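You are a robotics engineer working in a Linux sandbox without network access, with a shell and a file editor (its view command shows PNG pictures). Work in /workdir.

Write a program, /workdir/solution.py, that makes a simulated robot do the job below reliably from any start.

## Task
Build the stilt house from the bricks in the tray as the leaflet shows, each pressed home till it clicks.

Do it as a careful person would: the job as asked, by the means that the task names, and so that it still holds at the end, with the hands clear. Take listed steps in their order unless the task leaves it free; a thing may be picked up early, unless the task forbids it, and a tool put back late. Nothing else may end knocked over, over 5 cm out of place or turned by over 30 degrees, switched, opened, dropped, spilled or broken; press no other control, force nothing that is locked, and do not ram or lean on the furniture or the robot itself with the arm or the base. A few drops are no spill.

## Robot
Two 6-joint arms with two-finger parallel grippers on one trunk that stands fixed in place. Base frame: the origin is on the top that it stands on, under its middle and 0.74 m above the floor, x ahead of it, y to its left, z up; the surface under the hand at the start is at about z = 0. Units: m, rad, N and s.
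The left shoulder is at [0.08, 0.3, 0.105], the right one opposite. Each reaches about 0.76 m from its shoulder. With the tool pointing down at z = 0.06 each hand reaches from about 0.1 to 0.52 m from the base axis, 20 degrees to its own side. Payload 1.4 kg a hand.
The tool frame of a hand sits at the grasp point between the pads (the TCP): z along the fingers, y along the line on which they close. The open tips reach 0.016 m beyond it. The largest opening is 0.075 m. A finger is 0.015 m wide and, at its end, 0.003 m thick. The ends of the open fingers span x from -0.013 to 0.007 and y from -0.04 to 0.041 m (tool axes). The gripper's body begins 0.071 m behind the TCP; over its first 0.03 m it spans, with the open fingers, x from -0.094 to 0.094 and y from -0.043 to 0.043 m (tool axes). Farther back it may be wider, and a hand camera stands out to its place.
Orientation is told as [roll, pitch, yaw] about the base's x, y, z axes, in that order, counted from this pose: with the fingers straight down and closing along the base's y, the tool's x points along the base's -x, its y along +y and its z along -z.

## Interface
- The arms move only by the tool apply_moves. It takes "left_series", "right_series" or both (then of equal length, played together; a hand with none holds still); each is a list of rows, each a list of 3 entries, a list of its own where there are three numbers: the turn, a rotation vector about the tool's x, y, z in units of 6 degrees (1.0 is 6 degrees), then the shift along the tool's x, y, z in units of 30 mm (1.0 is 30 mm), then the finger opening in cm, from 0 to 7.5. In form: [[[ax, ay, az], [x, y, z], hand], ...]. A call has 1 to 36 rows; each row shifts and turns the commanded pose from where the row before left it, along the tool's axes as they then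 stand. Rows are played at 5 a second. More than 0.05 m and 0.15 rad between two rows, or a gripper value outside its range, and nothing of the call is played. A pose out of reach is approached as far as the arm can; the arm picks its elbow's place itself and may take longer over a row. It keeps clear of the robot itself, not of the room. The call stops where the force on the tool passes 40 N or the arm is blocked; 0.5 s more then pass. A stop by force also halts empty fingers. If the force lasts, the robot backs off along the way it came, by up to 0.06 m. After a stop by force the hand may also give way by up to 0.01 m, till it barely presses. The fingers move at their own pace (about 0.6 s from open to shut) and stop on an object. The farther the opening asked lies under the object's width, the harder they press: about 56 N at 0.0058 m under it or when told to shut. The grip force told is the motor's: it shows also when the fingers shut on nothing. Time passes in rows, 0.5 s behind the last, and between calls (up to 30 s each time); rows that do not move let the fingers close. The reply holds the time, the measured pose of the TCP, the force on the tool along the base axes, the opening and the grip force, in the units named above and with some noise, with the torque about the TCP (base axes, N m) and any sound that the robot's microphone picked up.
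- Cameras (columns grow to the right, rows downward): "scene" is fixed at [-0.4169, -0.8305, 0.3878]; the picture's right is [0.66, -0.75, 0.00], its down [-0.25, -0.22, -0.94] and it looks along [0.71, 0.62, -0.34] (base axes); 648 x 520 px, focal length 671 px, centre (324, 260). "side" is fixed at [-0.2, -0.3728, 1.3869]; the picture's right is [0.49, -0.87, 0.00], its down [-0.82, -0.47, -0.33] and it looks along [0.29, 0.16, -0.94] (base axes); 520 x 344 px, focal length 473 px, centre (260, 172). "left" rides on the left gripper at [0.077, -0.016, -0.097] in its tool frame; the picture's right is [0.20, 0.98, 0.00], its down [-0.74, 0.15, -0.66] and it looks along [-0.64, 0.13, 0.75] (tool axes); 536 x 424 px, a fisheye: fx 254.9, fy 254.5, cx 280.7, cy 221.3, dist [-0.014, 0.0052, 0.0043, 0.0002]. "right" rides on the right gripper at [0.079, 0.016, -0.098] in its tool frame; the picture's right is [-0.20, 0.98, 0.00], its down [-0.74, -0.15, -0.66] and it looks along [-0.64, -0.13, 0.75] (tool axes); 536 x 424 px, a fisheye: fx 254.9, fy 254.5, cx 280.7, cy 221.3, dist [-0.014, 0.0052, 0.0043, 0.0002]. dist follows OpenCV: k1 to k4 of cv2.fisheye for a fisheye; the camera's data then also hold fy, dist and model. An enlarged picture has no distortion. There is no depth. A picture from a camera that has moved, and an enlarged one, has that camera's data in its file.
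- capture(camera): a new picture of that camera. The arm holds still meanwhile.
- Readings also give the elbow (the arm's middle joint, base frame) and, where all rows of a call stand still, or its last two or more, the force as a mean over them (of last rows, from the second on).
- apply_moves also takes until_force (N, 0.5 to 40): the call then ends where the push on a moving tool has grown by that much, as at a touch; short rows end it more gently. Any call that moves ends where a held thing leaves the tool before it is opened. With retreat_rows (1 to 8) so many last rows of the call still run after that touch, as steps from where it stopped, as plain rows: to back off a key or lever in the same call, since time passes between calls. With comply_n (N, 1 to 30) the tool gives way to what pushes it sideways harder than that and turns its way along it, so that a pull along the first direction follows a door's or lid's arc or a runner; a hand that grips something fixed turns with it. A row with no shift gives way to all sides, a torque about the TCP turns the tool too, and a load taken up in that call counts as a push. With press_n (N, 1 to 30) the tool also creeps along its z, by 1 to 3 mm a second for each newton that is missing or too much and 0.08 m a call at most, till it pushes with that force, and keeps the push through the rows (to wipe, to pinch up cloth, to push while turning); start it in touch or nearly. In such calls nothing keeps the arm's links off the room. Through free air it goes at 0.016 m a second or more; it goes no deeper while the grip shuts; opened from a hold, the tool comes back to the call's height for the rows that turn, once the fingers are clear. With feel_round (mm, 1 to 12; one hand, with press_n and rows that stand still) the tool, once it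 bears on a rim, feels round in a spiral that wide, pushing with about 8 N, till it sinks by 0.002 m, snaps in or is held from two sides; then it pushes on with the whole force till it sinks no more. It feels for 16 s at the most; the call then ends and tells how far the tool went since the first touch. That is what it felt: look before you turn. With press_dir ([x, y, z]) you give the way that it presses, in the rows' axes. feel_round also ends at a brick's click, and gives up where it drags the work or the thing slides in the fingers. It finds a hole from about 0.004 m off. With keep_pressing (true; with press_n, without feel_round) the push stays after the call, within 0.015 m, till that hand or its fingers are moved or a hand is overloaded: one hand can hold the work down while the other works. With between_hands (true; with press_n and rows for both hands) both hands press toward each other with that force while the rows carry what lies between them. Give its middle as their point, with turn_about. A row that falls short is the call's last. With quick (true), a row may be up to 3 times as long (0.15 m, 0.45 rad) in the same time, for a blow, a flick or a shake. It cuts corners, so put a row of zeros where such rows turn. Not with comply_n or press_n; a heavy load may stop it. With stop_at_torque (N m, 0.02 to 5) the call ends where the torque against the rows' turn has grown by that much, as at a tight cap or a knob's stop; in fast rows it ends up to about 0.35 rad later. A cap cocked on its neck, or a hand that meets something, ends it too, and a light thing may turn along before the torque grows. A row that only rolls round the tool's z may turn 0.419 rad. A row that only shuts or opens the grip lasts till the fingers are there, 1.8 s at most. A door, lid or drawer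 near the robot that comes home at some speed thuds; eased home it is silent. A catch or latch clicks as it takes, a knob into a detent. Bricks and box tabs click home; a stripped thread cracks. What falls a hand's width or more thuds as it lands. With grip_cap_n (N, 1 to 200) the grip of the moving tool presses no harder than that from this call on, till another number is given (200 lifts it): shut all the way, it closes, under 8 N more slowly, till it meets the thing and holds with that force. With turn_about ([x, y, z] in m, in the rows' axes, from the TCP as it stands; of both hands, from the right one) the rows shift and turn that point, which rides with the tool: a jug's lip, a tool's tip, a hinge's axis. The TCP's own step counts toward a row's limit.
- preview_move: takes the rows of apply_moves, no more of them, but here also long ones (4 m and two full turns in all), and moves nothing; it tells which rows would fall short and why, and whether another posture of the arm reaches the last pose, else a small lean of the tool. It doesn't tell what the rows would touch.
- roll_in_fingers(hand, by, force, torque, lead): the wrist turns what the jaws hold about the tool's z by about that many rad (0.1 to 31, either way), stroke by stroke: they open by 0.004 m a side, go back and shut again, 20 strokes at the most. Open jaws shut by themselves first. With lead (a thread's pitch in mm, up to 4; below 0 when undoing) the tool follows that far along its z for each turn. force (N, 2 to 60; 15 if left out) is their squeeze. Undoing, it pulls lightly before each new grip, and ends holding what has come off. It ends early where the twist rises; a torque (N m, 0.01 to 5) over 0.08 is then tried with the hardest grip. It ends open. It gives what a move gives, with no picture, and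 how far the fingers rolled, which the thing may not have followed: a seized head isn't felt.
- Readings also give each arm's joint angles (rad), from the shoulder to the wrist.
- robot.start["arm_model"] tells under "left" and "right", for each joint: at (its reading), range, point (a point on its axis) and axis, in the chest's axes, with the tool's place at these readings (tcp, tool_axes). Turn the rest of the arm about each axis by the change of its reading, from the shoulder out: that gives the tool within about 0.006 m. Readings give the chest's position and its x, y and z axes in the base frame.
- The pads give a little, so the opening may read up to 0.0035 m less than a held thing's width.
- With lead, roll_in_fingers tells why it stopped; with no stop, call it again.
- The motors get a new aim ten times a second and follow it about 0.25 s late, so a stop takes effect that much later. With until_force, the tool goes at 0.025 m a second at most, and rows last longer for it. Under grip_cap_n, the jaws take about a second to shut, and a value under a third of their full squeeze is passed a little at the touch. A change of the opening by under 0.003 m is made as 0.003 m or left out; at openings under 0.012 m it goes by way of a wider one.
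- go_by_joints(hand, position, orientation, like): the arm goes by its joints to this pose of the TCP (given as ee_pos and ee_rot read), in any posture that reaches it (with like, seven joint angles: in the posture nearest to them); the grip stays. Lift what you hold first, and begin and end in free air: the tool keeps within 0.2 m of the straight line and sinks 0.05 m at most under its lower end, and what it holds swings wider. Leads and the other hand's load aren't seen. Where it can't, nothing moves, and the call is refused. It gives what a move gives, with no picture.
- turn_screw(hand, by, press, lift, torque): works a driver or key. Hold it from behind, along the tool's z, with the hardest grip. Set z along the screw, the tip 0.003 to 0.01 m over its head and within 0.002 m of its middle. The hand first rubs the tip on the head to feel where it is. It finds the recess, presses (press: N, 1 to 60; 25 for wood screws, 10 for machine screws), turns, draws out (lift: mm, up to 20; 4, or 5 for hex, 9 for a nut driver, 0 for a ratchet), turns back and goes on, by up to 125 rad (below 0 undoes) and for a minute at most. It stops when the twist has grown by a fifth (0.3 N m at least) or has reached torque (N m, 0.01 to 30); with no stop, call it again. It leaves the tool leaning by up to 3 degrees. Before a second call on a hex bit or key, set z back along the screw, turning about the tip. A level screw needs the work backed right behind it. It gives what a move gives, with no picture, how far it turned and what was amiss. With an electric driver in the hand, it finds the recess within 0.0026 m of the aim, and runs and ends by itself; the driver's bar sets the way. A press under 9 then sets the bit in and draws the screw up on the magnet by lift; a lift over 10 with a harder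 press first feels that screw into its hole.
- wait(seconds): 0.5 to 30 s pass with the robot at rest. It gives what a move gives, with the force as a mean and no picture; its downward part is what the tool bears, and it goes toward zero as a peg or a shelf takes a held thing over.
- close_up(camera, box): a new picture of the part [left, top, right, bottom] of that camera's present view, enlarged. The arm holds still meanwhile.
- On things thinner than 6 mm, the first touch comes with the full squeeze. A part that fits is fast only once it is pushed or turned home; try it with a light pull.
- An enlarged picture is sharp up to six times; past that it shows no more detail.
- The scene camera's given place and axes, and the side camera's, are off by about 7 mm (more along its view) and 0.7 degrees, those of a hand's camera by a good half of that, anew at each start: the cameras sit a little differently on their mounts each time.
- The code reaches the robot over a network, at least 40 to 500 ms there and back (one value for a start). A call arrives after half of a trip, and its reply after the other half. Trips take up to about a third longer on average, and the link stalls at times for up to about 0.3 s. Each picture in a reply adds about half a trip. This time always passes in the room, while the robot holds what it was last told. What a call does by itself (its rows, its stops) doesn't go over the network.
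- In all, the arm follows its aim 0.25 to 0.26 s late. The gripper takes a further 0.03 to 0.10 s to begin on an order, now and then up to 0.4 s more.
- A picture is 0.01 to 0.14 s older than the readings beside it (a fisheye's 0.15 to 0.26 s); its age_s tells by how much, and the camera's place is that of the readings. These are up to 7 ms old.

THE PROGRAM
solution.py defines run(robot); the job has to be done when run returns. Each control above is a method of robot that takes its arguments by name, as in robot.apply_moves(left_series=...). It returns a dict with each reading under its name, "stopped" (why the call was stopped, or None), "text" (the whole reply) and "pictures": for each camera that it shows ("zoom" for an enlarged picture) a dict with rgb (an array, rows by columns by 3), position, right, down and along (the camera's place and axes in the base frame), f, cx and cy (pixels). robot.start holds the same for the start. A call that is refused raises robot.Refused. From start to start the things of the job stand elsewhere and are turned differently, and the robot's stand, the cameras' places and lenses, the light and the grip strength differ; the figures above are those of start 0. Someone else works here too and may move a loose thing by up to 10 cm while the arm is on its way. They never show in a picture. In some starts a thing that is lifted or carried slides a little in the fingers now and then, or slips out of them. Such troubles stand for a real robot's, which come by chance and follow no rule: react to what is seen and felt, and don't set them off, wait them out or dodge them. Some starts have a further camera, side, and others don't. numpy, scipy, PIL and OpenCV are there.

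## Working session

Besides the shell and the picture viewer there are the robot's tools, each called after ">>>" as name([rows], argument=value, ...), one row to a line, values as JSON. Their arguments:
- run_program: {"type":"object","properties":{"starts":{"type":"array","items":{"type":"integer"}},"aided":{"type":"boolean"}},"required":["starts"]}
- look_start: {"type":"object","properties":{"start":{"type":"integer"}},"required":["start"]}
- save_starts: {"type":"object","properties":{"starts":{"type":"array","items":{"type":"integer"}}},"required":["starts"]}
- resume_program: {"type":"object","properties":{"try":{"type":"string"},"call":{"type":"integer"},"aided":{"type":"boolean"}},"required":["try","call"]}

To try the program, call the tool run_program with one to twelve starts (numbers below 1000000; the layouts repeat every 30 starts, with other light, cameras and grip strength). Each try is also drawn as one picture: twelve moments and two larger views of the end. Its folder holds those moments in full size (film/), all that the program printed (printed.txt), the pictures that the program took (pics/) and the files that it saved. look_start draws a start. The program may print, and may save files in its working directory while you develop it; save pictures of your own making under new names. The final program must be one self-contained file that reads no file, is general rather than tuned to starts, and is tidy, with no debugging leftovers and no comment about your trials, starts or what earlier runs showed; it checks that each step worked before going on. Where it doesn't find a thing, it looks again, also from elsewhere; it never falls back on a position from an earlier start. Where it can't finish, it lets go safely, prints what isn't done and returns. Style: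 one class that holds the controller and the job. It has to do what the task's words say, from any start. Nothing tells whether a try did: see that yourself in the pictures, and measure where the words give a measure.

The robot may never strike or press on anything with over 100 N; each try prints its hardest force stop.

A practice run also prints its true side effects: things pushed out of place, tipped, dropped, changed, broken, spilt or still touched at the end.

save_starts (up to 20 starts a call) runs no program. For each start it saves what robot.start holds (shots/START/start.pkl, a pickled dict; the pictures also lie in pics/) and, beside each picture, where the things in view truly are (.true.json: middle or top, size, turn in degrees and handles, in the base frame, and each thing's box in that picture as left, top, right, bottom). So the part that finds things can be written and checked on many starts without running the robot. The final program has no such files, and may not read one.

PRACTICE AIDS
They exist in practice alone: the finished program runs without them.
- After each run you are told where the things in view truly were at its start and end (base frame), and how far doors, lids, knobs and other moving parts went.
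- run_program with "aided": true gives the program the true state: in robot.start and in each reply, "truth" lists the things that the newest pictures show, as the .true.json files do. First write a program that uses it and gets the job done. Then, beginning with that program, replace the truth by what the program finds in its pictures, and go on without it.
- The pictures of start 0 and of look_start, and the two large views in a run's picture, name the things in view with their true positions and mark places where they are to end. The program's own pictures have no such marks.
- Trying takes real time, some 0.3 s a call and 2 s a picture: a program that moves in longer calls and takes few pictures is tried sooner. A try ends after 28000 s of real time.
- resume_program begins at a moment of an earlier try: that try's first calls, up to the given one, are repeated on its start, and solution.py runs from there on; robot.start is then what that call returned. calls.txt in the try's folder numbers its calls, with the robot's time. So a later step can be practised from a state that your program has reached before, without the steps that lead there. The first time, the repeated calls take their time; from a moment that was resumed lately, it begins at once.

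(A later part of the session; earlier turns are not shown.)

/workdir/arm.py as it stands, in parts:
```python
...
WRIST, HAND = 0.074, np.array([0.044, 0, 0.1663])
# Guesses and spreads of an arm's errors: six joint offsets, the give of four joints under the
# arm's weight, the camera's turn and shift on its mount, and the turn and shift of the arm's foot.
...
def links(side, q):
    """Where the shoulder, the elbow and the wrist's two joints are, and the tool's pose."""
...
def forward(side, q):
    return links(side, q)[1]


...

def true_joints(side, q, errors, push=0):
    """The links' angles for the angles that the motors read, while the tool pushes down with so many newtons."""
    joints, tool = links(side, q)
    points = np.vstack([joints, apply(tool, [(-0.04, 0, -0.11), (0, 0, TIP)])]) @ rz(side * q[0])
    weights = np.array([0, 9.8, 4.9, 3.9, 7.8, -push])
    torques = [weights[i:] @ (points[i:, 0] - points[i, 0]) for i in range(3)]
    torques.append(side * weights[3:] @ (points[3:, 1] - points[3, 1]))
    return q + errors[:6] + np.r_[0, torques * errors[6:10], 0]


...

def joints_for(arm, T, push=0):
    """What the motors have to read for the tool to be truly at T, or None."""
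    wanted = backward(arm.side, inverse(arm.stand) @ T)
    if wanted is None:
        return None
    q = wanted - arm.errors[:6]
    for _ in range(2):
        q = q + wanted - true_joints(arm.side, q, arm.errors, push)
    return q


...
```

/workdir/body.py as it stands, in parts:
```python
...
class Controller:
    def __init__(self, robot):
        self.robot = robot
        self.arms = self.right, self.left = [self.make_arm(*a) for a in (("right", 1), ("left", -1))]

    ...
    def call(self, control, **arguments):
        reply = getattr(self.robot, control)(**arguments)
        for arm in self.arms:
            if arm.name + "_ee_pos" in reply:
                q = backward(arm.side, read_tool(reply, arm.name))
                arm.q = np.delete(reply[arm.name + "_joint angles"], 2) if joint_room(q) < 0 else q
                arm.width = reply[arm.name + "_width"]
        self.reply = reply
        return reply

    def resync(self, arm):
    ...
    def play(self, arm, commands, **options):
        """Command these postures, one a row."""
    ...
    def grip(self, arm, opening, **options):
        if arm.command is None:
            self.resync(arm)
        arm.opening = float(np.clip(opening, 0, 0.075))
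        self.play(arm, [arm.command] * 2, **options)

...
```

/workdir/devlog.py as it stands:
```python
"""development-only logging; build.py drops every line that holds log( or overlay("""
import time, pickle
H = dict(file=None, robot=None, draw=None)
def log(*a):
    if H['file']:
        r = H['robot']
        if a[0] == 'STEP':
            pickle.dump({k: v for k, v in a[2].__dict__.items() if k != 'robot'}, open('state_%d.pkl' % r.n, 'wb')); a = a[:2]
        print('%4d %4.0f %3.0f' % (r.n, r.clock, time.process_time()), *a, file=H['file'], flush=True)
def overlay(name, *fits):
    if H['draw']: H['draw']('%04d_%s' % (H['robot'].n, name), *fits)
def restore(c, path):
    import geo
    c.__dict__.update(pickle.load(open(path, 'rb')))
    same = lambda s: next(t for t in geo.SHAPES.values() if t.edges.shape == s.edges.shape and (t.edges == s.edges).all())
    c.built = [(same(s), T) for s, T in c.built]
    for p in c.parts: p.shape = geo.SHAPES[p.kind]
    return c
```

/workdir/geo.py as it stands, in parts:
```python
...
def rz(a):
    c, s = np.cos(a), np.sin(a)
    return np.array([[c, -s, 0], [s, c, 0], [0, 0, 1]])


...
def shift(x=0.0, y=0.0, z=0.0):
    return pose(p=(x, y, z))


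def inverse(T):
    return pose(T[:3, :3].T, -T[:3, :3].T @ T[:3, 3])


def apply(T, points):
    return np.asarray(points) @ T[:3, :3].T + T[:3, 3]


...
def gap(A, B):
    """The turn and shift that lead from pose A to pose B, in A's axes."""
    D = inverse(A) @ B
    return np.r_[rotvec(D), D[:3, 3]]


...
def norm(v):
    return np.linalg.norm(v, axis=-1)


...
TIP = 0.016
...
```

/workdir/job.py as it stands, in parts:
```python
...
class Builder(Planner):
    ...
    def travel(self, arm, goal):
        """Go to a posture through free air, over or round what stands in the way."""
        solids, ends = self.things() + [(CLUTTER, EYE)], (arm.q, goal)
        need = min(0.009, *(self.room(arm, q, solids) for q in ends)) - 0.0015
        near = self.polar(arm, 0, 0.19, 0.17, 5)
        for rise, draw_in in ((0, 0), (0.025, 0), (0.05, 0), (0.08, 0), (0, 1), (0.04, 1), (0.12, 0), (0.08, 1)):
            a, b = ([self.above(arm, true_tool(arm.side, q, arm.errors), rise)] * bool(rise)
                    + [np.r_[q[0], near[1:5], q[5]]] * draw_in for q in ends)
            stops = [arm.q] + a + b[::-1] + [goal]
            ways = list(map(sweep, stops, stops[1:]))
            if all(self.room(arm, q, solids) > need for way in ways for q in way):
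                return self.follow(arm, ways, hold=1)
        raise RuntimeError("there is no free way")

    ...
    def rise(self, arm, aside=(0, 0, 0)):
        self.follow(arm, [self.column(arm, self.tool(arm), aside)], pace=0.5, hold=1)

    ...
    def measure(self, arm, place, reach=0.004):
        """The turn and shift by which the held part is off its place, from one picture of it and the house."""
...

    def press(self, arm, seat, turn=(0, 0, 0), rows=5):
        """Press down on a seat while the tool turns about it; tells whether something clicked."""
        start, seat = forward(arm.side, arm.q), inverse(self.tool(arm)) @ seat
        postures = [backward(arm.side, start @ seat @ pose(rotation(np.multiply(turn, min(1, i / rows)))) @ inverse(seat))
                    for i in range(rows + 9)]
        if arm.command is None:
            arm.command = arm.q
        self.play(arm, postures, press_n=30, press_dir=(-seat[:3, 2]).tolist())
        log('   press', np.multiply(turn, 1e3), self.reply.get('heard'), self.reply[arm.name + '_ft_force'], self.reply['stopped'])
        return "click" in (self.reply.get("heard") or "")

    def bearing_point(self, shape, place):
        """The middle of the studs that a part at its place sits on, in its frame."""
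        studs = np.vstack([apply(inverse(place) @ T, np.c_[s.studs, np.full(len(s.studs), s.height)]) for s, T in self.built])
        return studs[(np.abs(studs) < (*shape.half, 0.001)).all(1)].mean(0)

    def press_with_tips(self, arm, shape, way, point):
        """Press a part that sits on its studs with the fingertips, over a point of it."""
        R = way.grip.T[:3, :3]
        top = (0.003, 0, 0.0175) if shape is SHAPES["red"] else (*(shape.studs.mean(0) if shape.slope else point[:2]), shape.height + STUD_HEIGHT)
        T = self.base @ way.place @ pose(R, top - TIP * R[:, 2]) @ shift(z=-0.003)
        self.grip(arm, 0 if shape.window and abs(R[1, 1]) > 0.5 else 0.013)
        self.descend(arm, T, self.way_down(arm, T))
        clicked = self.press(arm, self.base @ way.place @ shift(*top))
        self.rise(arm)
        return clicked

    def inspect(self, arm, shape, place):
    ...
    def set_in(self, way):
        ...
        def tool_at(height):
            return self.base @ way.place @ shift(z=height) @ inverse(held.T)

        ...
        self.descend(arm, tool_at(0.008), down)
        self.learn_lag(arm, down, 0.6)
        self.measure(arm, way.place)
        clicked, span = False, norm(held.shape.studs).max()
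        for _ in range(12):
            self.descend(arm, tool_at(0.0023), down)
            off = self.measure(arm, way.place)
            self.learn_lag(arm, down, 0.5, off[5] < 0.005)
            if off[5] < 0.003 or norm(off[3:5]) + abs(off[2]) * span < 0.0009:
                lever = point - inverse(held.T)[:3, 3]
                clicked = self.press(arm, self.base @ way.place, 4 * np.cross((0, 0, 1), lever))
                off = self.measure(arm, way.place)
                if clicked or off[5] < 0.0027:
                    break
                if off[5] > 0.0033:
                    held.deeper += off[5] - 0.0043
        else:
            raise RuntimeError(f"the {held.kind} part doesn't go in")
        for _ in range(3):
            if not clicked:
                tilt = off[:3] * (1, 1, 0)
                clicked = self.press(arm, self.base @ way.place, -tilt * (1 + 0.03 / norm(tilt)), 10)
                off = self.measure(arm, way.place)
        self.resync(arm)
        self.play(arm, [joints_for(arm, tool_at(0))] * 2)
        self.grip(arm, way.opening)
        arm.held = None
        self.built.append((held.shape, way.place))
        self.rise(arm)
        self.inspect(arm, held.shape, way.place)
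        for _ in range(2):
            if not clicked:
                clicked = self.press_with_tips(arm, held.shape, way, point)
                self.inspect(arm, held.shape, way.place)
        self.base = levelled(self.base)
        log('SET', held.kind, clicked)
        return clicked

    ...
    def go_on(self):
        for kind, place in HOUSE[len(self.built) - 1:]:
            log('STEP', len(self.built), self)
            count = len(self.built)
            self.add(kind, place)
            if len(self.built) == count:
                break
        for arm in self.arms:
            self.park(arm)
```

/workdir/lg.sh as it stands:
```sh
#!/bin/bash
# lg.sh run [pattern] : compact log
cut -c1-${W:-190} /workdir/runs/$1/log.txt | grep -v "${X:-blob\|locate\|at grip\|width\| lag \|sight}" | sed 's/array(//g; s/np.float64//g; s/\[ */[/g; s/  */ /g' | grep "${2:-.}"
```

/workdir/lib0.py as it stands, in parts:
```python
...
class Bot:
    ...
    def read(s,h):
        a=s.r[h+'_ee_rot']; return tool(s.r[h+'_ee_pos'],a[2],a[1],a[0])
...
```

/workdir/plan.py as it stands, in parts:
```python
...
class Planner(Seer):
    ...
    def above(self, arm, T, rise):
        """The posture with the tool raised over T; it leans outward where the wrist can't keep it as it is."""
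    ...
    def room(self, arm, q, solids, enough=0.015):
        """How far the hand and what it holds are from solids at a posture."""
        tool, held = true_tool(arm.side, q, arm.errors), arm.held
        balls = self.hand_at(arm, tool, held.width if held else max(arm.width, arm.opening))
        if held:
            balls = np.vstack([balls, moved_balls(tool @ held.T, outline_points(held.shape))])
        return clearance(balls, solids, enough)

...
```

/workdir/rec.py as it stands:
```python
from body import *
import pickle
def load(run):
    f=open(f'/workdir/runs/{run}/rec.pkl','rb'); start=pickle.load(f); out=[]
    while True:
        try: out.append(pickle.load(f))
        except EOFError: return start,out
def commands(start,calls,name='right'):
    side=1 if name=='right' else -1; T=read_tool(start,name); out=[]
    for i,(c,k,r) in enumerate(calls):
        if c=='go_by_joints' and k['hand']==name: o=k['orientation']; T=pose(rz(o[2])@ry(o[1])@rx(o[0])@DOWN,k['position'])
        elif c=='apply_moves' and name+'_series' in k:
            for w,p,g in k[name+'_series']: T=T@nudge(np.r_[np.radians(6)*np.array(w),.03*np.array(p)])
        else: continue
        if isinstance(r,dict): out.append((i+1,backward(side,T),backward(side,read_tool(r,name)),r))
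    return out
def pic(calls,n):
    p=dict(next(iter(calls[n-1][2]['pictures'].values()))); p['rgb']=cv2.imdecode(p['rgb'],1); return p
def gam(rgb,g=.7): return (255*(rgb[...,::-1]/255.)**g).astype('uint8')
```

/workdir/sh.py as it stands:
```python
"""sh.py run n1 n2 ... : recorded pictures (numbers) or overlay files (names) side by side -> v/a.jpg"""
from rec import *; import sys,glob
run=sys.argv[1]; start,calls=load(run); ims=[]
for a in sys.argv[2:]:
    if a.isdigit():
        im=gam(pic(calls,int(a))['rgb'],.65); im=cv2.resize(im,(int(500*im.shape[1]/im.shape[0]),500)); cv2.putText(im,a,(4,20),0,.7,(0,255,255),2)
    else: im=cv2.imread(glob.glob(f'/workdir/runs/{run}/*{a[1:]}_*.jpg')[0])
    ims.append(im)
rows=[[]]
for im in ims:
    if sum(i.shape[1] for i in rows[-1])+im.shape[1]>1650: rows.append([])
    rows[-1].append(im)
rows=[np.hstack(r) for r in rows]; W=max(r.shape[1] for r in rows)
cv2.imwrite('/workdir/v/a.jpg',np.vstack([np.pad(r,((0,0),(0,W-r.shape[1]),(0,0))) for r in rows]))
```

```bash
cd /workdir
python3 - <<'E'
import re
s=open('arm.py').read()
s=s.replace('''def true_joints(side, q, errors, push=0):
    """The links' angles for the angles that the motors read, while the tool pushes down with so many newtons."""
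    joints, tool = links(side, q)
    points = np.vstack([joints, apply(tool, [(-0.04, 0, -0.11), (0, 0, TIP)])]) @ rz(side * q[0])
    weights = np.array([0, 9.8, 4.9, 3.9, 7.8, -push])
''','''def leverage(side, q, point):
    """The torques with which the joints push down by a newton through a point of the tool frame."""
    heights = [apply(forward(side, q + step), point)[2] for step in np.vstack([0 * q, 1e-4 * np.eye(6)])]
    return (heights[0] - np.array(heights[1:])) / 1e-4


def true_joints(side, q, errors):
    """The links' angles for the angles that the motors read."""
    joints, tool = links(side, q)
    points = np.vstack([joints, apply(tool, (-0.04, 0, -0.11))]) @ rz(side * q[0])
    weights = np.array([0, 9.8, 4.9, 3.9, 7.8])
''').replace('def joints_for(arm, T, push=0):','def joints_for(arm, T):').replace('q, arm.errors, push)','q, arm.errors)')
s=s.replace('''# Guesses and''','''# How far a joint's command has to lead its link for each N m of load.
GIVE = 1 / np.array([80, 80, 80, 10, 10, 10]) + (0.001, 0.001, 0.001, 0.003, 0.003, 0)
# Guesses and''')
open('arm.py','w').write(s)
s=open('body.py').read()
s=s.replace('''        self.reply = reply
''','''        self.reply = reply
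        self.sounds += [sound for sound in ("click", "pop", "thud") if sound in reply.get("heard", "")]
''').replace('''        self.robot = robot
''','''        self.robot, self.sounds = robot, []
''')
open('body.py','w').write(s)
s=open('job.py').read()
a=s.index('    def press(self'); b=s.index('    def bearing_point')
s=s[:a]+'''    def push(self, arm, T, point, force):
        """Hold the tool at T while it pushes down through a point in the room."""
        q = self.above(arm, T, 0)
        torques = force * leverage(arm.side, q, apply(inverse(T), point))
        arm.lean = arm.lag.mean(0) + np.clip(torques * GIVE / 0.02, -1, 1) * np.ptp(arm.lag, axis=0) / 2
        goal = q + torques * GIVE + arm.lean
        self.play(arm, [*np.linspace(arm.command, goal, 4)[1:], goal])
        r = self.reply
        log('   push', force, r.get('heard'), r[arm.name + '_ft_force'], r[arm.name + '_torque'], 'dq', (arm.q - q) * 1e3, 'tilt', gap(T, self.tool(arm)) * 1e3)

'''+s[b:]
s=s.replace('''        clicked = self.press(arm, self.base @ way.place @ shift(*top))
        self.rise(arm)
        return clicked
''','''        self.sounds = []
        for force in (12, 22, 32, 36):
            self.push(arm, T, apply(self.base @ way.place, top), force)
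            if self.sounds:
                break
        self.push(arm, T, apply(self.base @ way.place, top), 0)
        self.rise(arm)
        return self.sounds == ["click"]
''')
a=s.index('            if off[5] < 0.003 or norm'); b=s.index('        self.grip(arm, way.opening)\n        arm.held = None')
s=s[:a]+'''            if off[5] < 0.003 or norm(off[3:5]) + abs(off[2]) * span < 0.0009:
                self.sounds, base = [], self.base
                T, seat = tool_at(0.001), apply(self.base @ way.place, point)
                for force in (7, 14, 21, 28, 34):
                    self.push(arm, T, seat, force)
                    off = self.measure(arm, way.place)
                    if self.sounds or off[5] > 0.0033 and force > 7:
                        break
                self.push(arm, T, seat, 0)
                self.base = base
                clicked = self.sounds == ["click"]
                if clicked or off[5] < 0.0027:
                    break
                if off[5] > 0.0033:
                    held.deeper += off[5] - 0.0043
        else:
            raise RuntimeError(f"the {held.kind} part doesn't go in")
        self.measure(arm, way.place)
'''+s[b:]
s=s.replace("log('SET', held.kind, clicked)","log('SET', held.kind, clicked, self.sounds)")
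open('job.py','w').write(s)
s=open('devlog.py').read()
s=s.replace("    same =","    c.__dict__.setdefault('sounds', [])\n    same =")
open('devlog.py','w').write(s)
E
sed -i "s/^RESUME=.*/RESUME=('015_start8',112)/" solution.py; cat solution.py | head -7; sed -n 108,116p runs/015_start8/calls.txt; sed -i 's/for kind, place in HOUSE\[len(self.built) - 1:\]:/for kind, place in HOUSE[len(self.built) - 1:11]:/' job.py
```

```text
import sys; sys.path.insert(0,'/workdir')
import os; os.environ['OMP_NUM_THREADS']=os.environ['OPENBLAS_NUM_THREADS']='1'
from job import *; import dev, devlog, traceback
cv2.setNumThreads(1)
RESUME=('015_start8',112)
def run(robot):
    r=dev.Rec(robot); devlog.H.update(file=dev.LOG,robot=r,draw=dev.overlay)
108 155.8 s capture
109 158.7 s apply_moves
110 159.1 s capture
111 162.2 s apply_moves
112 162.6 s capture
113 167.6 s apply_moves
114 168.0 s capture
115 168.6 s close_up
116 170.7 s apply_moves
```

>>> resume_program(try="015_start8", call=112)

```text
start 8: the program ran to its end; ended at 781 s after 410 calls; force stops 0; side effects: none; picture: runs/016_start8/film.png
truly, at the start (base frame, m): green base plate middle [0.348, -0.242, 0.009], turned -109.0 degrees; brown two-by-two brick middle [0.303, -0.573, 0.016], turned 92.0 degrees; brown two-by-two brick middle [0.239, -0.479, 0.016], turned -92.0 degrees; brown two-by-two brick middle [0.401, 0.049, 0.016], turned -81.0 degrees; brown two-by-two brick middle [0.426, -0.483, 0.016], turned -83.0 degrees; beige three-by-six building plate middle [0.367, -0.542, 0.009], turned 92.0 degrees; beige three-by-six building plate middle [0.363, -0.098, 0.009], turned 85.0 degrees; white one-by-four window frame middle [0.12, -0.02, 0.021], turned 138.0 degrees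; white one-by-four window frame middle [0.295, -0.496, 0.025], turned -89.0 degrees; yellow one-by-four window frame middle [0.287, 0.009, 0.025], turned -117.0 degrees; yellow one-by-four window frame middle [0.231, 0.038, 0.025], turned 87.0 degrees; red three-by-four sloped brick middle [0.38, -0.419, 0.016], turned 100.0 degrees; red three-by-four sloped brick middle [0.353, 0.14, 0.012], turned -68.0 degrees; black two-by-four building plate middle [0.068, -0.589, 0.005], turned 138.0 degrees; grey two-by-two sloped brick middle [0.239, -0.418, 0.016], turned 91.0 degrees; blue two-by-two brick middle [0.431, -0.125, 0.016], turned -130.0 degrees
truly, at the end (base frame, m): green base plate middle [0.348, -0.241, 0.009], turned -109.0 degrees; brown two-by-two brick middle [0.383, -0.287, 0.022], turned 71.0 degrees; brown two-by-two brick middle [0.404, -0.227, 0.022], turned -19.0 degrees; brown two-by-two brick middle [0.322, -0.266, 0.022], turned -109.0 degrees; brown two-by-two brick middle [0.343, -0.206, 0.022], turned -109.0 degrees; beige three-by-six building plate middle [0.371, -0.224, 0.035], turned 161.0 degrees; beige three-by-six building plate middle [0.355, -0.269, 0.035], turned -19.0 degrees; white one-by-four window frame middle [0.356, -0.244, 0.057], turned 71.0 degrees; white one-by-four window frame middle [0.401, -0.26, 0.057], turned 71.0 degrees; yellow one-by-four window frame middle [0.401, -0.178, 0.017], turned 160.0 degrees; yellow one-by-four window frame middle [0.365, -0.29, 0.058], turned -19.0 degrees; red three-by-four sloped brick middle [0.386, -0.229, 0.086], turned 71.0 degrees; red three-by-four sloped brick middle [0.353, 0.14, 0.012], turned -68.0 degrees; black two-by-four building plate middle [0.068, -0.589,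 0.005], turned 138.0 degrees; grey two-by-two sloped brick middle [0.239, -0.418, 0.016], turned 91.0 degrees; blue two-by-two brick middle [0.431, -0.125, 0.016], turned -130.0 degrees
```

```bash
cd /workdir && ls runs | tail -3; W=230 ./lg.sh 016_start8 "PLAN\|push\|SET\|TROU\|Error\|END\|inspect\|measure" | sed 's/slid.*//' | head -130
```

```text
015_start5
015_start8
016_start8
 0 0 1 PLAN brown ('right', 'direct', [256.73, -481.59]), (2.3), 'lean 0')
 13 184 1 measure 0.60 0.68 off [7.92 -2.56 8.7 -4.45 10.55 46.69] 
 16 189 2 measure 0.56 0.64 off [0.33 0.93 4.95 3.6 2.37 9.07] 
 19 193 2 measure 0.59 0.65 off [1.07 -2.37 -1.91 -0.23 1.08 3.64] 
 22 197 2 measure 0.59 0.65 off [1.83 1.88 0.41 -0.01 -0.26 3.34] 
 23 199 2 push 7 None [0.7, -0.2, 10.8] [0.05, -0.01, 0.01] dq [-1.2 1.33 -8.44 8.24 4.78 -1.89] tilt [4.71 -1.19 -0.69 -0.97 -0.96 -1.51]
 24 199 2 measure 0.59 0.64 off [0.97 3.11 0.54 -0.08 -0.39 2.31] 
 25 202 2 push 14 click [0.9, -0.7, 19.0] [0.2, 0.0, -0.01] dq [-1.69 4.02 -0.45 -2.45 4.82 -2.38] tilt [4.73 -1.22 -0.69 -1.07 -1.14 1.49]
 26 202 2 measure 0.58 0.64 off [0.06 3.05 0.32 -0.01 -0.09 -0.07] 
 27 204 2 push 0 None [2.6, -0.5, 1.4] [0.06, 0.01, 0.0] dq [-2.02 1.08 -0.02 -0.8 -0.47 -2.79] tilt [-0.31 0.45 -0.77 -0.45 -0.63 0.39]
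 28 204 2 measure 0.57 0.64 off [0.16 0.53 0.72 -0.02 -0.37 -0.33] 
 31 208 2 inspect 0.64 0.63 [-2.15 1.84 -0.77 -0.08 -0.22 -0.2 ] house [-1.47 0.25 -0.24 0.14]
 31 208 2 SET brown True ['click']
 31 208 3 PLAN brown ('right', 'direct', [322.53, -576.7 ]), (2.3), 'lean 0')
 42 226 3 measure 0.62 0.66 off [5.26 4.27 4.51 -8.09 -4.4 48.46] 
 45 230 3 measure 0.61 0.62 off [0.19 3.06 -0.28 -1.42 1.79 8.58] 
 48 234 3 measure 0.63 0.62 off [1.67 6.22 1.97 -1.45 1.45 3.89] 
 51 239 4 measure 0.65 0.64 off [1.66 9.06 2.32 -1.68 -0.26 3.91] 
 54 243 4 measure 0.63 0.62 off [-1.5 2.24 -0.93 0.21 0.05 3.02] 
 55 246 4 push 7 None [-0.4, -0.8, 10.0] [0.01, 0.02, 0.0] dq [-1.74 1.53 -0.5 -0.76 3.22 0.09] tilt [3.11 -0.76 1.83 -0.59 -0.98 0.47]
 56 246 4 measure 0.61 0.64 off [-1.81 0.37 -1.06 0.17 0.01 0.34] 
 57 248 4 push 14 click [1.4, -1.6, 19.5] [0.15, 0.09, 0.02] dq [-2.8 3.17 0.36 -3.26 3.29 -0.97] tilt [3.17 -0.78 1.83 -0.92 -1.31 1.27]
 58 248 4 measure 0.61 0.63 off [-2.51 0.31 -1.38 0.09 0. -0.05] 
 59 250 4 push 0 None [-1.6, -0.1, -0.1] [-0.02, -0.05, 0.03] dq [-1.85 1.14 0.45 -0.99 -1.23 -0.08] tilt [-0.97 0.95 1.78 -0.18 -0.4 0.48]
 60 250 4 measure 0.60 0.63 off [-0.19 1.73 -0.96 0.15 0.02 -0.16] 
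 63 254 4 inspect 0.63 0.63 [-1.85 -3.8 -1.24 0.11 -0.07 -0.03] house [2.33 -0.65 -0.92 0.28]
 63 254 4 SET brown True ['click']
 63 254 4 PLAN brown ('right', 'direct', [446.8 , -485.65]), (2.7), 'lean 14')
 74 272 5 measure 0.51 0.62 off [2.28 -2.04 -1.89 -8.31 -6.59 50.57] 
 77 276 5 measure 0.60 0.56 off [-0.78 0.24 0.15 -0.04 1.19 4.89] 
 80 280 5 measure 0.58 0.56 off [-4.05 8.78 -0.2 -1.16 0.11 4.29] 
 83 285 6 measure 0.60 0.56 off [-4.1 4.78 4.6 -1.83 -0.15 4.27] 
 86 289 6 measure 0.58 0.57 off [0.27 -1.31 -0.08 -0.53 -0.52 4.13] 
 87 291 6 push 7 None [-1.0, -0.1, 14.3] [0.06, -0.22, -0.03] dq [-1.98 -8.34 -4.25 13.66 0.88 -1.33] tilt [1.78 0.35 0.44 -0.18 -1.47 -3.39]
 88 291 6 measure 0.56 0.56 off [-0.64 -1.01 0.01 -0.61 -0.48 4.17] 
 89 294 6 push 14 None [-1.8, -0.4, 21.1] [0.13, -0.36, 0.03] dq [-1.01 -8.08 -3.74 13.52 3.19 -0.26] tilt [3.76 -0.49 0.49 -0.07 -1.58 -3.21]
 90 294 6 measure 0.57 0.56 off [-0.89 -1.02 -0.25 -0.51 -0.53 4.1 ] 
 91 296 6 push 0 None [-1.4, -0.7, -0.5] [0.05, 0.02, 0.01] dq [-1.8 -10.51 -3.38 11.03 -0.82 -0.69] tilt [-1.82 -1.77 1.45 -0.47 -0.89 -3.78]
 94 300 6 measure 0.58 0.56 off [2.41 -1.45 -0.12 -0.05 0.09 3.61] 
 95 302 6 push 7 click [-1.0, -0.6, 12.6] [0.08, -0.16, -0.01] dq [-1.23 6.21 -6.13 8.42 1.5 -0.4 ] tilt [6.26 5.83 -0.39 0.05 -0.77 0.4 ]
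 96 302 6 measure 0.58 0.55 off [-4.35 4.24 -1.25 0.02 0.09 0.19] 
 97 304 6 push 0 None [0.3, 0.1, 1.1] [0.02, 0.0, 0.0] dq [-0.46 4.04 -4.84 6.09 0.66 0.94] tilt [3.6 3.78 0.65 -0.02 -0.24 0.07]
 98 304 6 measure 0.58 0.55 off [-3.47 3.58 -1.1 0.2 0.04 0.08] 
 101 308 7 inspect 0.59 0.56 [-2.19 -7.99 1.74 0.12 0.11 0.3 ] house [-2.46 0.93 -0.13 0.18]
 101 308 7 SET brown True ['click']
 101 308 7 PLAN brown ('right', 'direct', [414.76, 43.71]), (2.8), 'lean 14')
 114 330 7 measure 0.45 0.62 off [4.91 -8.74 0.11 -7.37 -5.4 51.04] 
 117 335 8 measure 0.57 0.56 off [-2.6 5.58 -2.69 -0.51 -1.53 3.98] 
 120 339 8 measure 0.59 0.55 off [-10.56 9.12 -0.24 -1.25 0.22 4.24] 
 123 344 8 measure 0.59 0.55 off [0.03 5.94 2.87 -1.16 0.67 4.12] 
 126 348 8 measure 0.59 0.56 off [-2.47 -0. 1.04 -0.12 0.74 4.04] 
 127 350 8 push 7 None [-0.6, 0.6, 15.0] [-0.1, -0.18, -0.06] dq [-0.11 -4.63 -9. 16.02 3.42 2.39] tilt [4.09 0.68 2.25 -0.53 -0.68 -3.18]
 128 350 8 measure 0.59 0.55 off [-2.72 0.03 1.05 -0.15 0.75 4.06] 
 129 352 8 push 14 None [0.2, 0.7, 22.4] [-0.28, -0.16, -0.05] dq [2.08 -2.81 -10.04 17.77 3.95 0.85] tilt [5.08 2.67 -1.69 -0.09 -0.35 -3.05]
 130 352 8 measure 0.59 0.56 off [-3.61 -0.83 0.76 -0.17 0.76 4.07] 
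 131 355 8 push 0 None [3.1, 0.0, 3.5] [-0.01, 0.01, -0.01] dq [3.29 -6.67 -9.01 14.51 3.17 2.46] tilt [1.59 -2.34 -0.62 -0.67 0.43 -3.72]
 134 358 9 measure 0.58 0.56 off [-0.28 0.97 -3.04 0.28 -0.17 3.2 ] 
 135 361 9 push 7 click [-1.9, -0.7, 10.3] [0.07, -0.24, -0.03] dq [-2.48 0.23 1.39 -0.31 1. 0. ] tilt [2.02 0.73 2.28 0.08 -0.94 0.39]
 136 361 9 measure 0.58 0.54 off [-0.92 -1.02 -3.29 0.48 -0.2 -0.11] 
 137 363 9 push 0 None [2.2, -1.4, -0.2] [-0.01, 0.09, 0.04] dq [-1.46 -2.85 3.73 -3.75 1.63 2.6 ] tilt [0.64 -3.19 4.31 -0.12 -0.56 0.17]
 138 363 9 measure 0.58 0.54 off [0.06 -1.44 -2.73 0.56 -0.2 -0.17] 
 141 367 9 inspect 0.62 0.57 [-1.68 -7.19 1.3 0.27 -0.11 0.08] house [-1.24 0.61 -0.75 0.03]
 141 367 9 SET brown True ['click']
 141 367 9 PLAN beige ('right', 'direct', [384.66, -543.79]), (1.8), 'lean 0')
 156 394 10 measure 0.54 0.58 off [-11.3 4.99 0.85 4.75 -1.32 28.01] 
 159 399 10 measure 0.54 0.55 off [4.77 0.13 7.43 0.62 -2.31 6.46] 
 162 403 10 measure 0.54 0.56 off [-2.66 -4.56 -1.98 0.2 -0.11 3.93] 
 163 405 10 push 7 None [-0.8, -0.1, 12.3] [0.09, -0.12, -0.02] dq [-0.02 1.03 -11.23 14.15 1.62 1.16] tilt [3.26 2.62 1.19 -0.04 -0.22 -2.51]
 164 405 11 measure 0.54 0.56 off [-2.15 -4.28 -1.95 0.21 -0.14 3.6 ] 
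 165 408 11 push 14 None [0.6, -0.3, 19.2] [0.15, -0.17, 0.04] dq [-0.43 0.53 -8.54 10.27 2.72 0.82] tilt [3.42 0.65 1.26 -0.34 -0.44 -1.94]
 166 408 11 measure 0.54 0.55 off [-2.09 -4.18 -2.11 0.18 -0.13 3.22] 
 167 410 11 push 21 click [1.2, 0.5, 25.3] [0.02, -0.22, -0.01] dq [-2.58 2.46 2.76 -3.28 4.19 -0.28] tilt [4.52 -0.32 2.3 -0.65 -1.44 1.56]
 168 410 11 measure 0.54 0.55 off [-1.55 -2.83 -1.89 0.19 -0.16 0.36] 
 169 412 11 push 0 None [-0.1, 1.1, -0.3] [-0.13, -0.02, -0.03] dq [-3.46 -1. 3.51 -2.59 -2.74 -1.22] tilt [-2.46 1.22 2.23 -0.08 -0.82 0.44]
 170 412 11 measure 0.53 0.55 off [-3.8 -2.92 -1.41 0.21 -0.13 0.42] 
 173 416 11 inspect 0.59 0.57 [1.82 -1.63 -1.44 0.13 -0.03 0.3 ] house [-0.58 -0.13 -0.8 0.36]
 173 416 12 SET beige True ['click']
 173 416 12 PLAN beige ('right', 'direct', [377.98, -99.38]), (5.9), 'lean 0')
 184 436 12 TROUBLE the beige part isn't between the fingers None
 185 438 12 PLAN beige ('right', 'direct', [378.95, -99.97]), (5.9), 'lean 0')
 196 455 13 measure 0.56 0.56 off [-7.56 -7.75 1.09 -4.36 -5.6 28.71] 
 199 459 13 measure 0.56 0.57 off [-2.66 3.58 -7.66 -0.04 -1.54 4.76] 
 202 464 13 measure 0.56 0.56 off [-1.47 8.21 4.3 -2.11 0.06 4.72] 
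 205 468 14 measure 0.56 0.55 off [7.41 7.08 6.28 -1.34 0.77 6.54] 
 208 473 14 measure 0.56 0.56 off [-1.25 1.62 -0.37 -0.25 -0.03 3.89] 
 209 475 14 push 7 None [0.7, -0.6, 13.7] [-0.04, 0.11, 0.04] dq [-1.62 -0.6 -9.97 13.23 1.29 -0.15] tilt [2.15 1.94 1.48 -0.15 -0.71 -2.73]
 210 475 14 measure 0.57 0.56 off [-1.35 1.27 0.04 -0.19 -0.02 3.5 ] 
 211 477 14 push 14 click [-0.9, 0.0, 20.4] [-0.08, -0.12, -0.01] dq [-2.4 1.96 -0.05 -1.06 2.21 -0.87] tilt [2.33 -0.03 1.54 -0.61 -1. 0.64]
 212 477 14 measure 0.57 0.57 off [-0.7 0.45 0.26 -0.1 -0.06 0.31] 
 213 480 14 push 0 None [2.5, -0.5, 1.2] [-0.12, 0.08, 0.02] dq [-1.06 -0.97 1.41 -0.87 -0.46 -1.52] tilt [-0.58 -0.22 -0.46 0.05 -0.36 0.03]
 214 480 15 measure 0.57 0.57 off [0.3 0.56 0.17 -0.09 -0.07 0.25] 
 217 484 15 inspect 0.61 0.58 [-5.72 -1.46 1.09 0.02 -0.08 0.06] house [0.19 0.43 -0.79 0.77]
 217 484 15 SET beige True ['click']
 217 484 15 PLAN white ('right', 'direct', [312.91, -497.76]), (2.0), 'lean 0')
 231 510 16 measure 0.48 0.58 off [-5.35 4.77 -0.53 1.03 -5.47 26.17] 
 234 514 16 measure 0.48 0.56 off [3.29 1.05 -0.34 -0.62 -0.26 9.64] 
 237 518 16 measure 0.48 0.57 off [-0.53 -3.54 -0.16 0.41 -2.65 4.66] 
 240 523 16 measure 0.49 0.56 off [2.24 -3.25 2.15 1.45 0.17 4.34] 
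 243 527 17 measure 0.47 0.57 off [-1.96 1.36 -3.09 0.28 -0.07 3.83] 
 244 529 17 push 7 click [1.7, 0.2, 12.3] [-0.02, -0.02, 0.0] dq [0.34 2.1 -1.88 1.24 -5.64 2.71] tilt [-4.11 -4.04 2.38 -0.99 0.51 0.46]
 245 529 17 measure 0.46 0.56 off [-3.14 3.22 -2.48 0.29 -0.07 0.34] 
 246 532 17 push 0 None [0.5, 0.1, -0.2] [0.03, -0.04, 0.0] dq [-0.65 -0.19 -0.39 -0.1 -1.66 1.86] tilt [-0.28 -1.75 2.51 -0.09 0.02 -0.09]
 247 532 17 measure 0.46 0.57 off [0.02 1.27 -2.45 0.23 -0.02 0.42] 
 250 536 17 inspect 0.48 0.53 [1.47 4.78 0.99 -0.03 0. 0.24] house [-2.8 0.69 -0.04 0.05]
 250 536 17 SET white True ['click']
 250 536 17 PLAN white ('right', 'direct', [131.44, -23.44]), (2.4), 'lean 14')
 262 555 18 measure 0.45 0.55 off [9.98 18.75 -15.6 -8.68 4.15 23.62] 
 265 559 18 measure 0.45 0.54 off [-1.77 0.48 -2.53 -1.35 -1.94 6.88] 
 268 564 19 measure 0.48 0.54 off [6.3 4.92 -6.04 -1.51 1.12 4.42] 
 271 568 19 measure 0.45 0.54 off [-0.43 0.57 -0.3 -0.2 -0.14 3.33] 
 272 571 19 push 7 None [0.5, -0.6, 11.8] [0.04, -0.02, 0.01] dq [-0.97 0.39 -1.44 2.54 0.57 -2.07] tilt [-0.72 1.2 -0.82 0.38 -0.1 -0.34]
 273 571 19 measure 0.45 0.53 off [-1.44 0.46 -0.29 -0.32 -0.11 1.05] 
 274 573 19 push 14 click [0.4, 0.0, 19.0] [-0.14, -0.05, -0.02] dq [-0.05 2.02 0.76 -0.37 2.29 -1.22] tilt [-0.85 3.11 -0.67 0.61 -0.11 0.65]
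 275 573 19 measure 0.47 0.54 off [-1.94 0.75 -0.14 -0.42 -0.08 0.25] 
 276 575 19 push 0 None [0.0, 0.1, 0.2] [-0.03, -0.07, 0.01] dq [-2.39 -2.51 3.75 -3.84 -1.63 -0.92] tilt [1.91 -2.63 0.86 0.5 -0.19 0.08]
 277 575 19 measure 0.46 0.54 off [-2.59 -0.06 -0.07 -0.53 -0.04 0.32] 
 280 579 20 inspect 0.46 0.53 [2.57 -3.31 1.54 0.11 0.05 0.03] house [-1.14 0.66 0.12 0.01]
 280 579 20 SET white True ['click']
 280 579 20 PLAN yellow ('right', 'direct', [301.85, 6.57]), (2.2), 'lean 14')
 291 599 20 measure 0.35 0.52 off [10.12 -11.81 6.31 1.16 10.29 46.57] 
 294 603 21 measure 0.42 0.47 off [8.65 -7.62 -0.44 -1.94 0.29 11.03] 
 297 608 21 measure 0.40 0.50 off [9.35 -5.66 0.03 3.08 0.95 4.37] 
 300 612 21 measure 0.41 0.51 off [2.13 -1.84 0.96 0.09 0.3 4.11] 
 301 614 21 push 7 None [-0.4, 1.3, 12.1] [-0.12, -0.22, -0.02] dq [-0.33 -1.3 -9.5 11.78 -0.28 -1.89] tilt [0.35 0.96 -1.7 -0.54 -0.26 -2.73]
 302 614 21 measure 0.43 0.51 off [1.94 -0.14 2.88 -1.52 0.32 4.98] 
 303 617 21 push 14 None [-2.8, -0.6, 18.6] [-0.12, -0.07, -0.01] dq [0.7 0.44 -10.98 14.02 3.11 -0.53] tilt [4.23 1.2 -1.67 -0.46 -0.45 -2.52]
 304 617 21 measure 0.44 0.50 off [1.74 -0.08 2.69 -1.66 0.41 5.08] 
 305 619 21 push 0 None [1.2, 0.4, 1.9] [-0.04, 0.02, -0.04] dq [-0.58 -4.16 -7.38 8.5 -2.41 -2.63] tilt [-3.43 -1.21 -1.68 -0.72 0.06 -3.15]
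 308 623 21 measure 0.50 0.48 off [-0.22 2.06 -2.41 0.74 -0.66 3.59] 
 311 627 22 measure 0.47 0.50 off [-0.98 0.71 -0.43 0.71 0.3 3.59] 
```

```bash
cd /workdir && W=260 ./lg.sh 016_start8 "PLAN\|push\|SET\|TROU\|Error\|END\|inspect\|measure" | sed 's/dq.*//' | sed -n '131,200p'; python3 sh.py 016_start8 @0291 @0300 @0311; ls runs/016_start8 | grep "^03" | tr '\n' ' '
```

```text
 312 630 22 push 7 None [-0.3, 0.1, 11.6] [-0.03, 0.19, -0.04] 
 313 630 22 measure 0.49 0.52 off [-0.8 -0.91 0.01 1.43 0.53 3.32] slid [-5.01 -0.09 -0.37 -1.68] house [-0.01 0.58 -0.29 -0.41]
 314 632 22 push 14 None [-0.7, 0.7, 20.0] [-0.1, -0.03, -0.03] 
 315 632 22 measure 0.49 0.52 off [-1.38 -0.77 -0.06 1.45 0.59 3.25] slid [-5.94 -0.1 -0.39 -1.67] house [1.46 0.08 -0.28 -0.28]
 316 634 22 push 21 None [-0.1, -0.1, 25.7] [-0.1, -0.09, -0.01] 
 317 634 22 measure 0.50 0.47 off [-3.12 3.48 -0.92 1.48 0.64 3.09] slid [-4.52 -0.2 -0.48 -1.56] house [0.16 1.62 -2.02 -3.1 ]
 318 636 22 push 28 None [0.6, -0.4, 30.8] [-0.1, -0.09, 0.02] 
 319 636 22 measure 0.54 0.41 off [-2.89 6.04 -2.39 1.68 1.09 2.7 ] slid [-4.68 -0.37 -0.65 -1.43] house [1.83 0.68 -0.26 -1.39]
 320 639 22 push 34 None [0.6, 0.7, 39.0] [-0.15, -0.3, -0.07] 
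 321 639 23 measure 0.52 0.39 off [-3.39 7.13 -2.05 1.62 1.28 2.63] slid [-3.57 -0.39 -0.66 -1.45] house [-1.38 0.67 0.12 -0.26]
 322 641 23 push 0 None [1.3, 0.7, 3.4] [0.03, 0.08, 0.03] 
 323 641 23 measure 0.53 0.51 off [3.85 -5.18 0.53 1.99 1.26 2.78] slid [-1.64 -0.41 -0.71 -1.46] house [2.61 -0.36 -0.11 0.02]
 326 645 23 inspect 0.22 0.35 [-36.62 -2.55 -6.72 -0.22 0.16 -4.4 ] house [1.68 -0.34 -0.47 0.03]
 330 653 23 push 12 None [-0.4, 0.3, 2.7] [-0.04, 0.05, 0.0] 
 331 654 23 push 22 None [1.1, 1.6, 7.7] [-0.02, 0.06, -0.01] 
 332 656 23 push 32 None [0.5, 1.4, 18.3] [-0.09, -0.05, -0.04] 
 333 658 23 push 36 None [2.1, 1.1, 22.6] [-0.09, -0.04, -0.05] 
 334 659 23 push 0 None [-0.1, -1.4, -1.7] [0.04, -0.03, -0.02] 
 336 661 23 inspect 0.19 0.37 [-11.53 -3.17 -3.19 -0.13 0.25 -3.65] house [-1.54 0.6 0.43 0.1 ]
 340 668 23 push 12 None [-0.3, 0.6, 4.4] [-0.05, 0.02, 0.06] 
 341 670 23 push 22 None [3.0, 1.4, 8.1] [-0.03, 0.07, 0.01] 
 342 672 23 push 32 None [2.7, 1.5, 18.3] [-0.15, 0.05, -0.01] 
 343 673 23 push 36 None [2.7, 1.6, 22.1] [-0.11, 0.03, -0.01] 
 344 675 23 push 0 None [0.5, 0.3, -2.6] [0.05, -0.09, -0.02] 
 346 677 23 inspect 0.19 0.37 [-13.78 -2. -3.21 -0.04 0.29 -2.84] house [1.05 0.47 0.06 0.12]
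 346 677 24 SET yellow False []
 346 677 24 PLAN yellow ('right', 'direct', [245.04, 35.77]), (2.5), 'lean 14')
 359 702 24 measure 0.54 0.55 off [-8.1 4.87 4.45 -2.3 -10.08 41.57] slid [-9.05 0.15 -0.48 -0.91] house [-3.85 0.97 0.4 -0.47]
 362 706 24 measure 0.56 0.51 off [-4.28 7.43 -4.05 -1.43 -1.96 5.92] slid [-8.65 0.28 -0.44 -1.12] house [6.3 -1.38 -0.29 0.28]
 365 710 25 measure 0.55 0.49 off [0.34 7.75 4.34 -1.43 -0.15 3.89] slid [-9.7 0.28 -0.53 -1.05] house [-0.68 0.05 0.03 -0.21]
 368 715 25 measure 0.53 0.48 off [-2.95 3.58 1.1 -1.77 -0.1 3.97] slid [-9.96 0.51 -0.46 -1.32] house [-0.27 0.02 -0.05 -0.03]
 371 719 25 measure 0.57 0.50 off [-5.47 4.75 -0.57 -1.52 -0.9 4.07] slid [-9.04 0.58 -0.43 -1.47] house [0.39 -0.18 0.22 0.07]
 374 724 25 measure 0.53 0.50 off [-2.85 1. -3.54 -0.27 -0.02 3.3 ] slid [-3.26 0.64 -0.38 -1.61] house [1.68 -0.2 -0.05 -0.07]
 375 726 25 push 7 None [0.4, -0.6, 12.3] [0.02, 0.06, -0.01] 
 376 726 25 measure 0.54 0.50 off [-3.75 0.09 -4.16 -0.29 -0. 0.23] slid [-10.1 0.68 -0.37 -1.65] house [1.59 0.07 -0.43 0.11]
 377 728 25 push 14 click [0.0, -0.3, 18.9] [0.0, 0.21, -0.02] 
 378 728 25 measure 0.51 0.51 off [-4.38 0.56 -3.43 -0.44 0.06 0.31] slid [1.15 0.82 -0.33 -1.81] house [-0.93 0.42 -0.04 -0.19]
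 379 731 25 push 0 None [0.0, -0.1, 0.7] [-0.05, -0.05, 0.0] 
 380 731 26 measure 0.55 0.51 off [-2.92 -0.73 -2.83 -0.17 0.07 0.19] slid [-8.68 0.63 -0.36 -1.65] house [-0.42 -0.06 0.04 0.49]
 383 734 26 inspect 0.54 0.52 [-0.21 1.14 -1.92 -0.43 0.13 0.34] house [-1.34 0.12 -0.06 -0.08]
 383 734 26 SET yellow True ['click']
 383 734 26 PLAN red ('right', 'direct', [399.93, -420.82]), (2.6), 'lean 0')
 394 756 27 measure 0.53 0.56 off [-3.6 -7.04 19.53 -0.7 2.97 27.58] slid [-1.66 -1.84 -0.58 -0.55] house [-3.33 1.02 1.15 -0.5 ]
 397 760 27 measure 0.52 0.55 off [-3.03 -7.3 -1.34 0.14 -0.28 8.46] slid [-1.6 -1.72 -0.54 -0.69] house [4.65 -0.65 -0.02 -0.01]
 400 764 27 measure 0.53 0.55 off [-2.55 -2.01 1.82 0.36 -0.09 3.51] slid [-0.11 -1.67 -0.54 -0.71] house [0.28 0.06 -0.13 -0.37]
 401 767 27 push 7 None [0.5, 0.4, 12.1] [-0.05, 0.01, -0.02] 
 402 767 27 measure 0.53 0.55 off [-3.46 -1.44 -0.36 0.43 -0.06 2.38] slid [-0.02 -1.71 -0.53 -0.71] house [-0.8 -0.74 -0.66 -0.41]
 403 769 27 push 14 click [0.6, 0.3, 19.2] [0.05, -0.28, 0.0] 
 404 769 27 measure 0.52 0.53 off [-4.82 -1.84 -1.33 0.48 -0.14 -0.4 ] slid [0.23 -1.68 -0.52 -0.68] house [0.67 0.04 0. -0.16]
 405 771 27 push 0 None [0.3, 0.4, 1.8] [-0.02, -0.12, 0.01] 
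 406 771 27 measure 0.52 0.53 off [-5.8 -1.65 -1.21 0.49 -0.15 -0.37] slid [0.6 -1.72 -0.54 -0.68] house [-2.32 0.63 0.35 0.13]
 409 775 28 inspect 0.55 0.53 [-2.18 0.62 0.09 0.32 -0.08 -0.43] house [0.43 0.26 -0.53 0.2 ]
 409 775 28 SET red True ['click']
 410 781 28 END
0300_measure.jpg 0302_measure.jpg 0304_measure.jpg 0308_measure.jpg 0311_measure.jpg 0313_measure.jpg 0315_measure.jpg 0317_measure.jpg 0319_measure.jpg 0321_measure.jpg 0323_measure.jpg 0326_inspect.jpg 0336_inspect.jpg 0346_inspect.jpg 0349_locate.jpg 0351_locate.jpg 0359_measure.jpg 0362_measure.jpg 0365_measure.jpg 0368_measure.jpg 0371_measure.jpg 0374_measure.jpg 0376_measure.jpg 0378_measure.jpg 0380_measure.jpg 0383_inspect.jpg 0386_locate.jpg 0388_locate.jpg 0394_measure.jpg 0397_measure.jpg 
```

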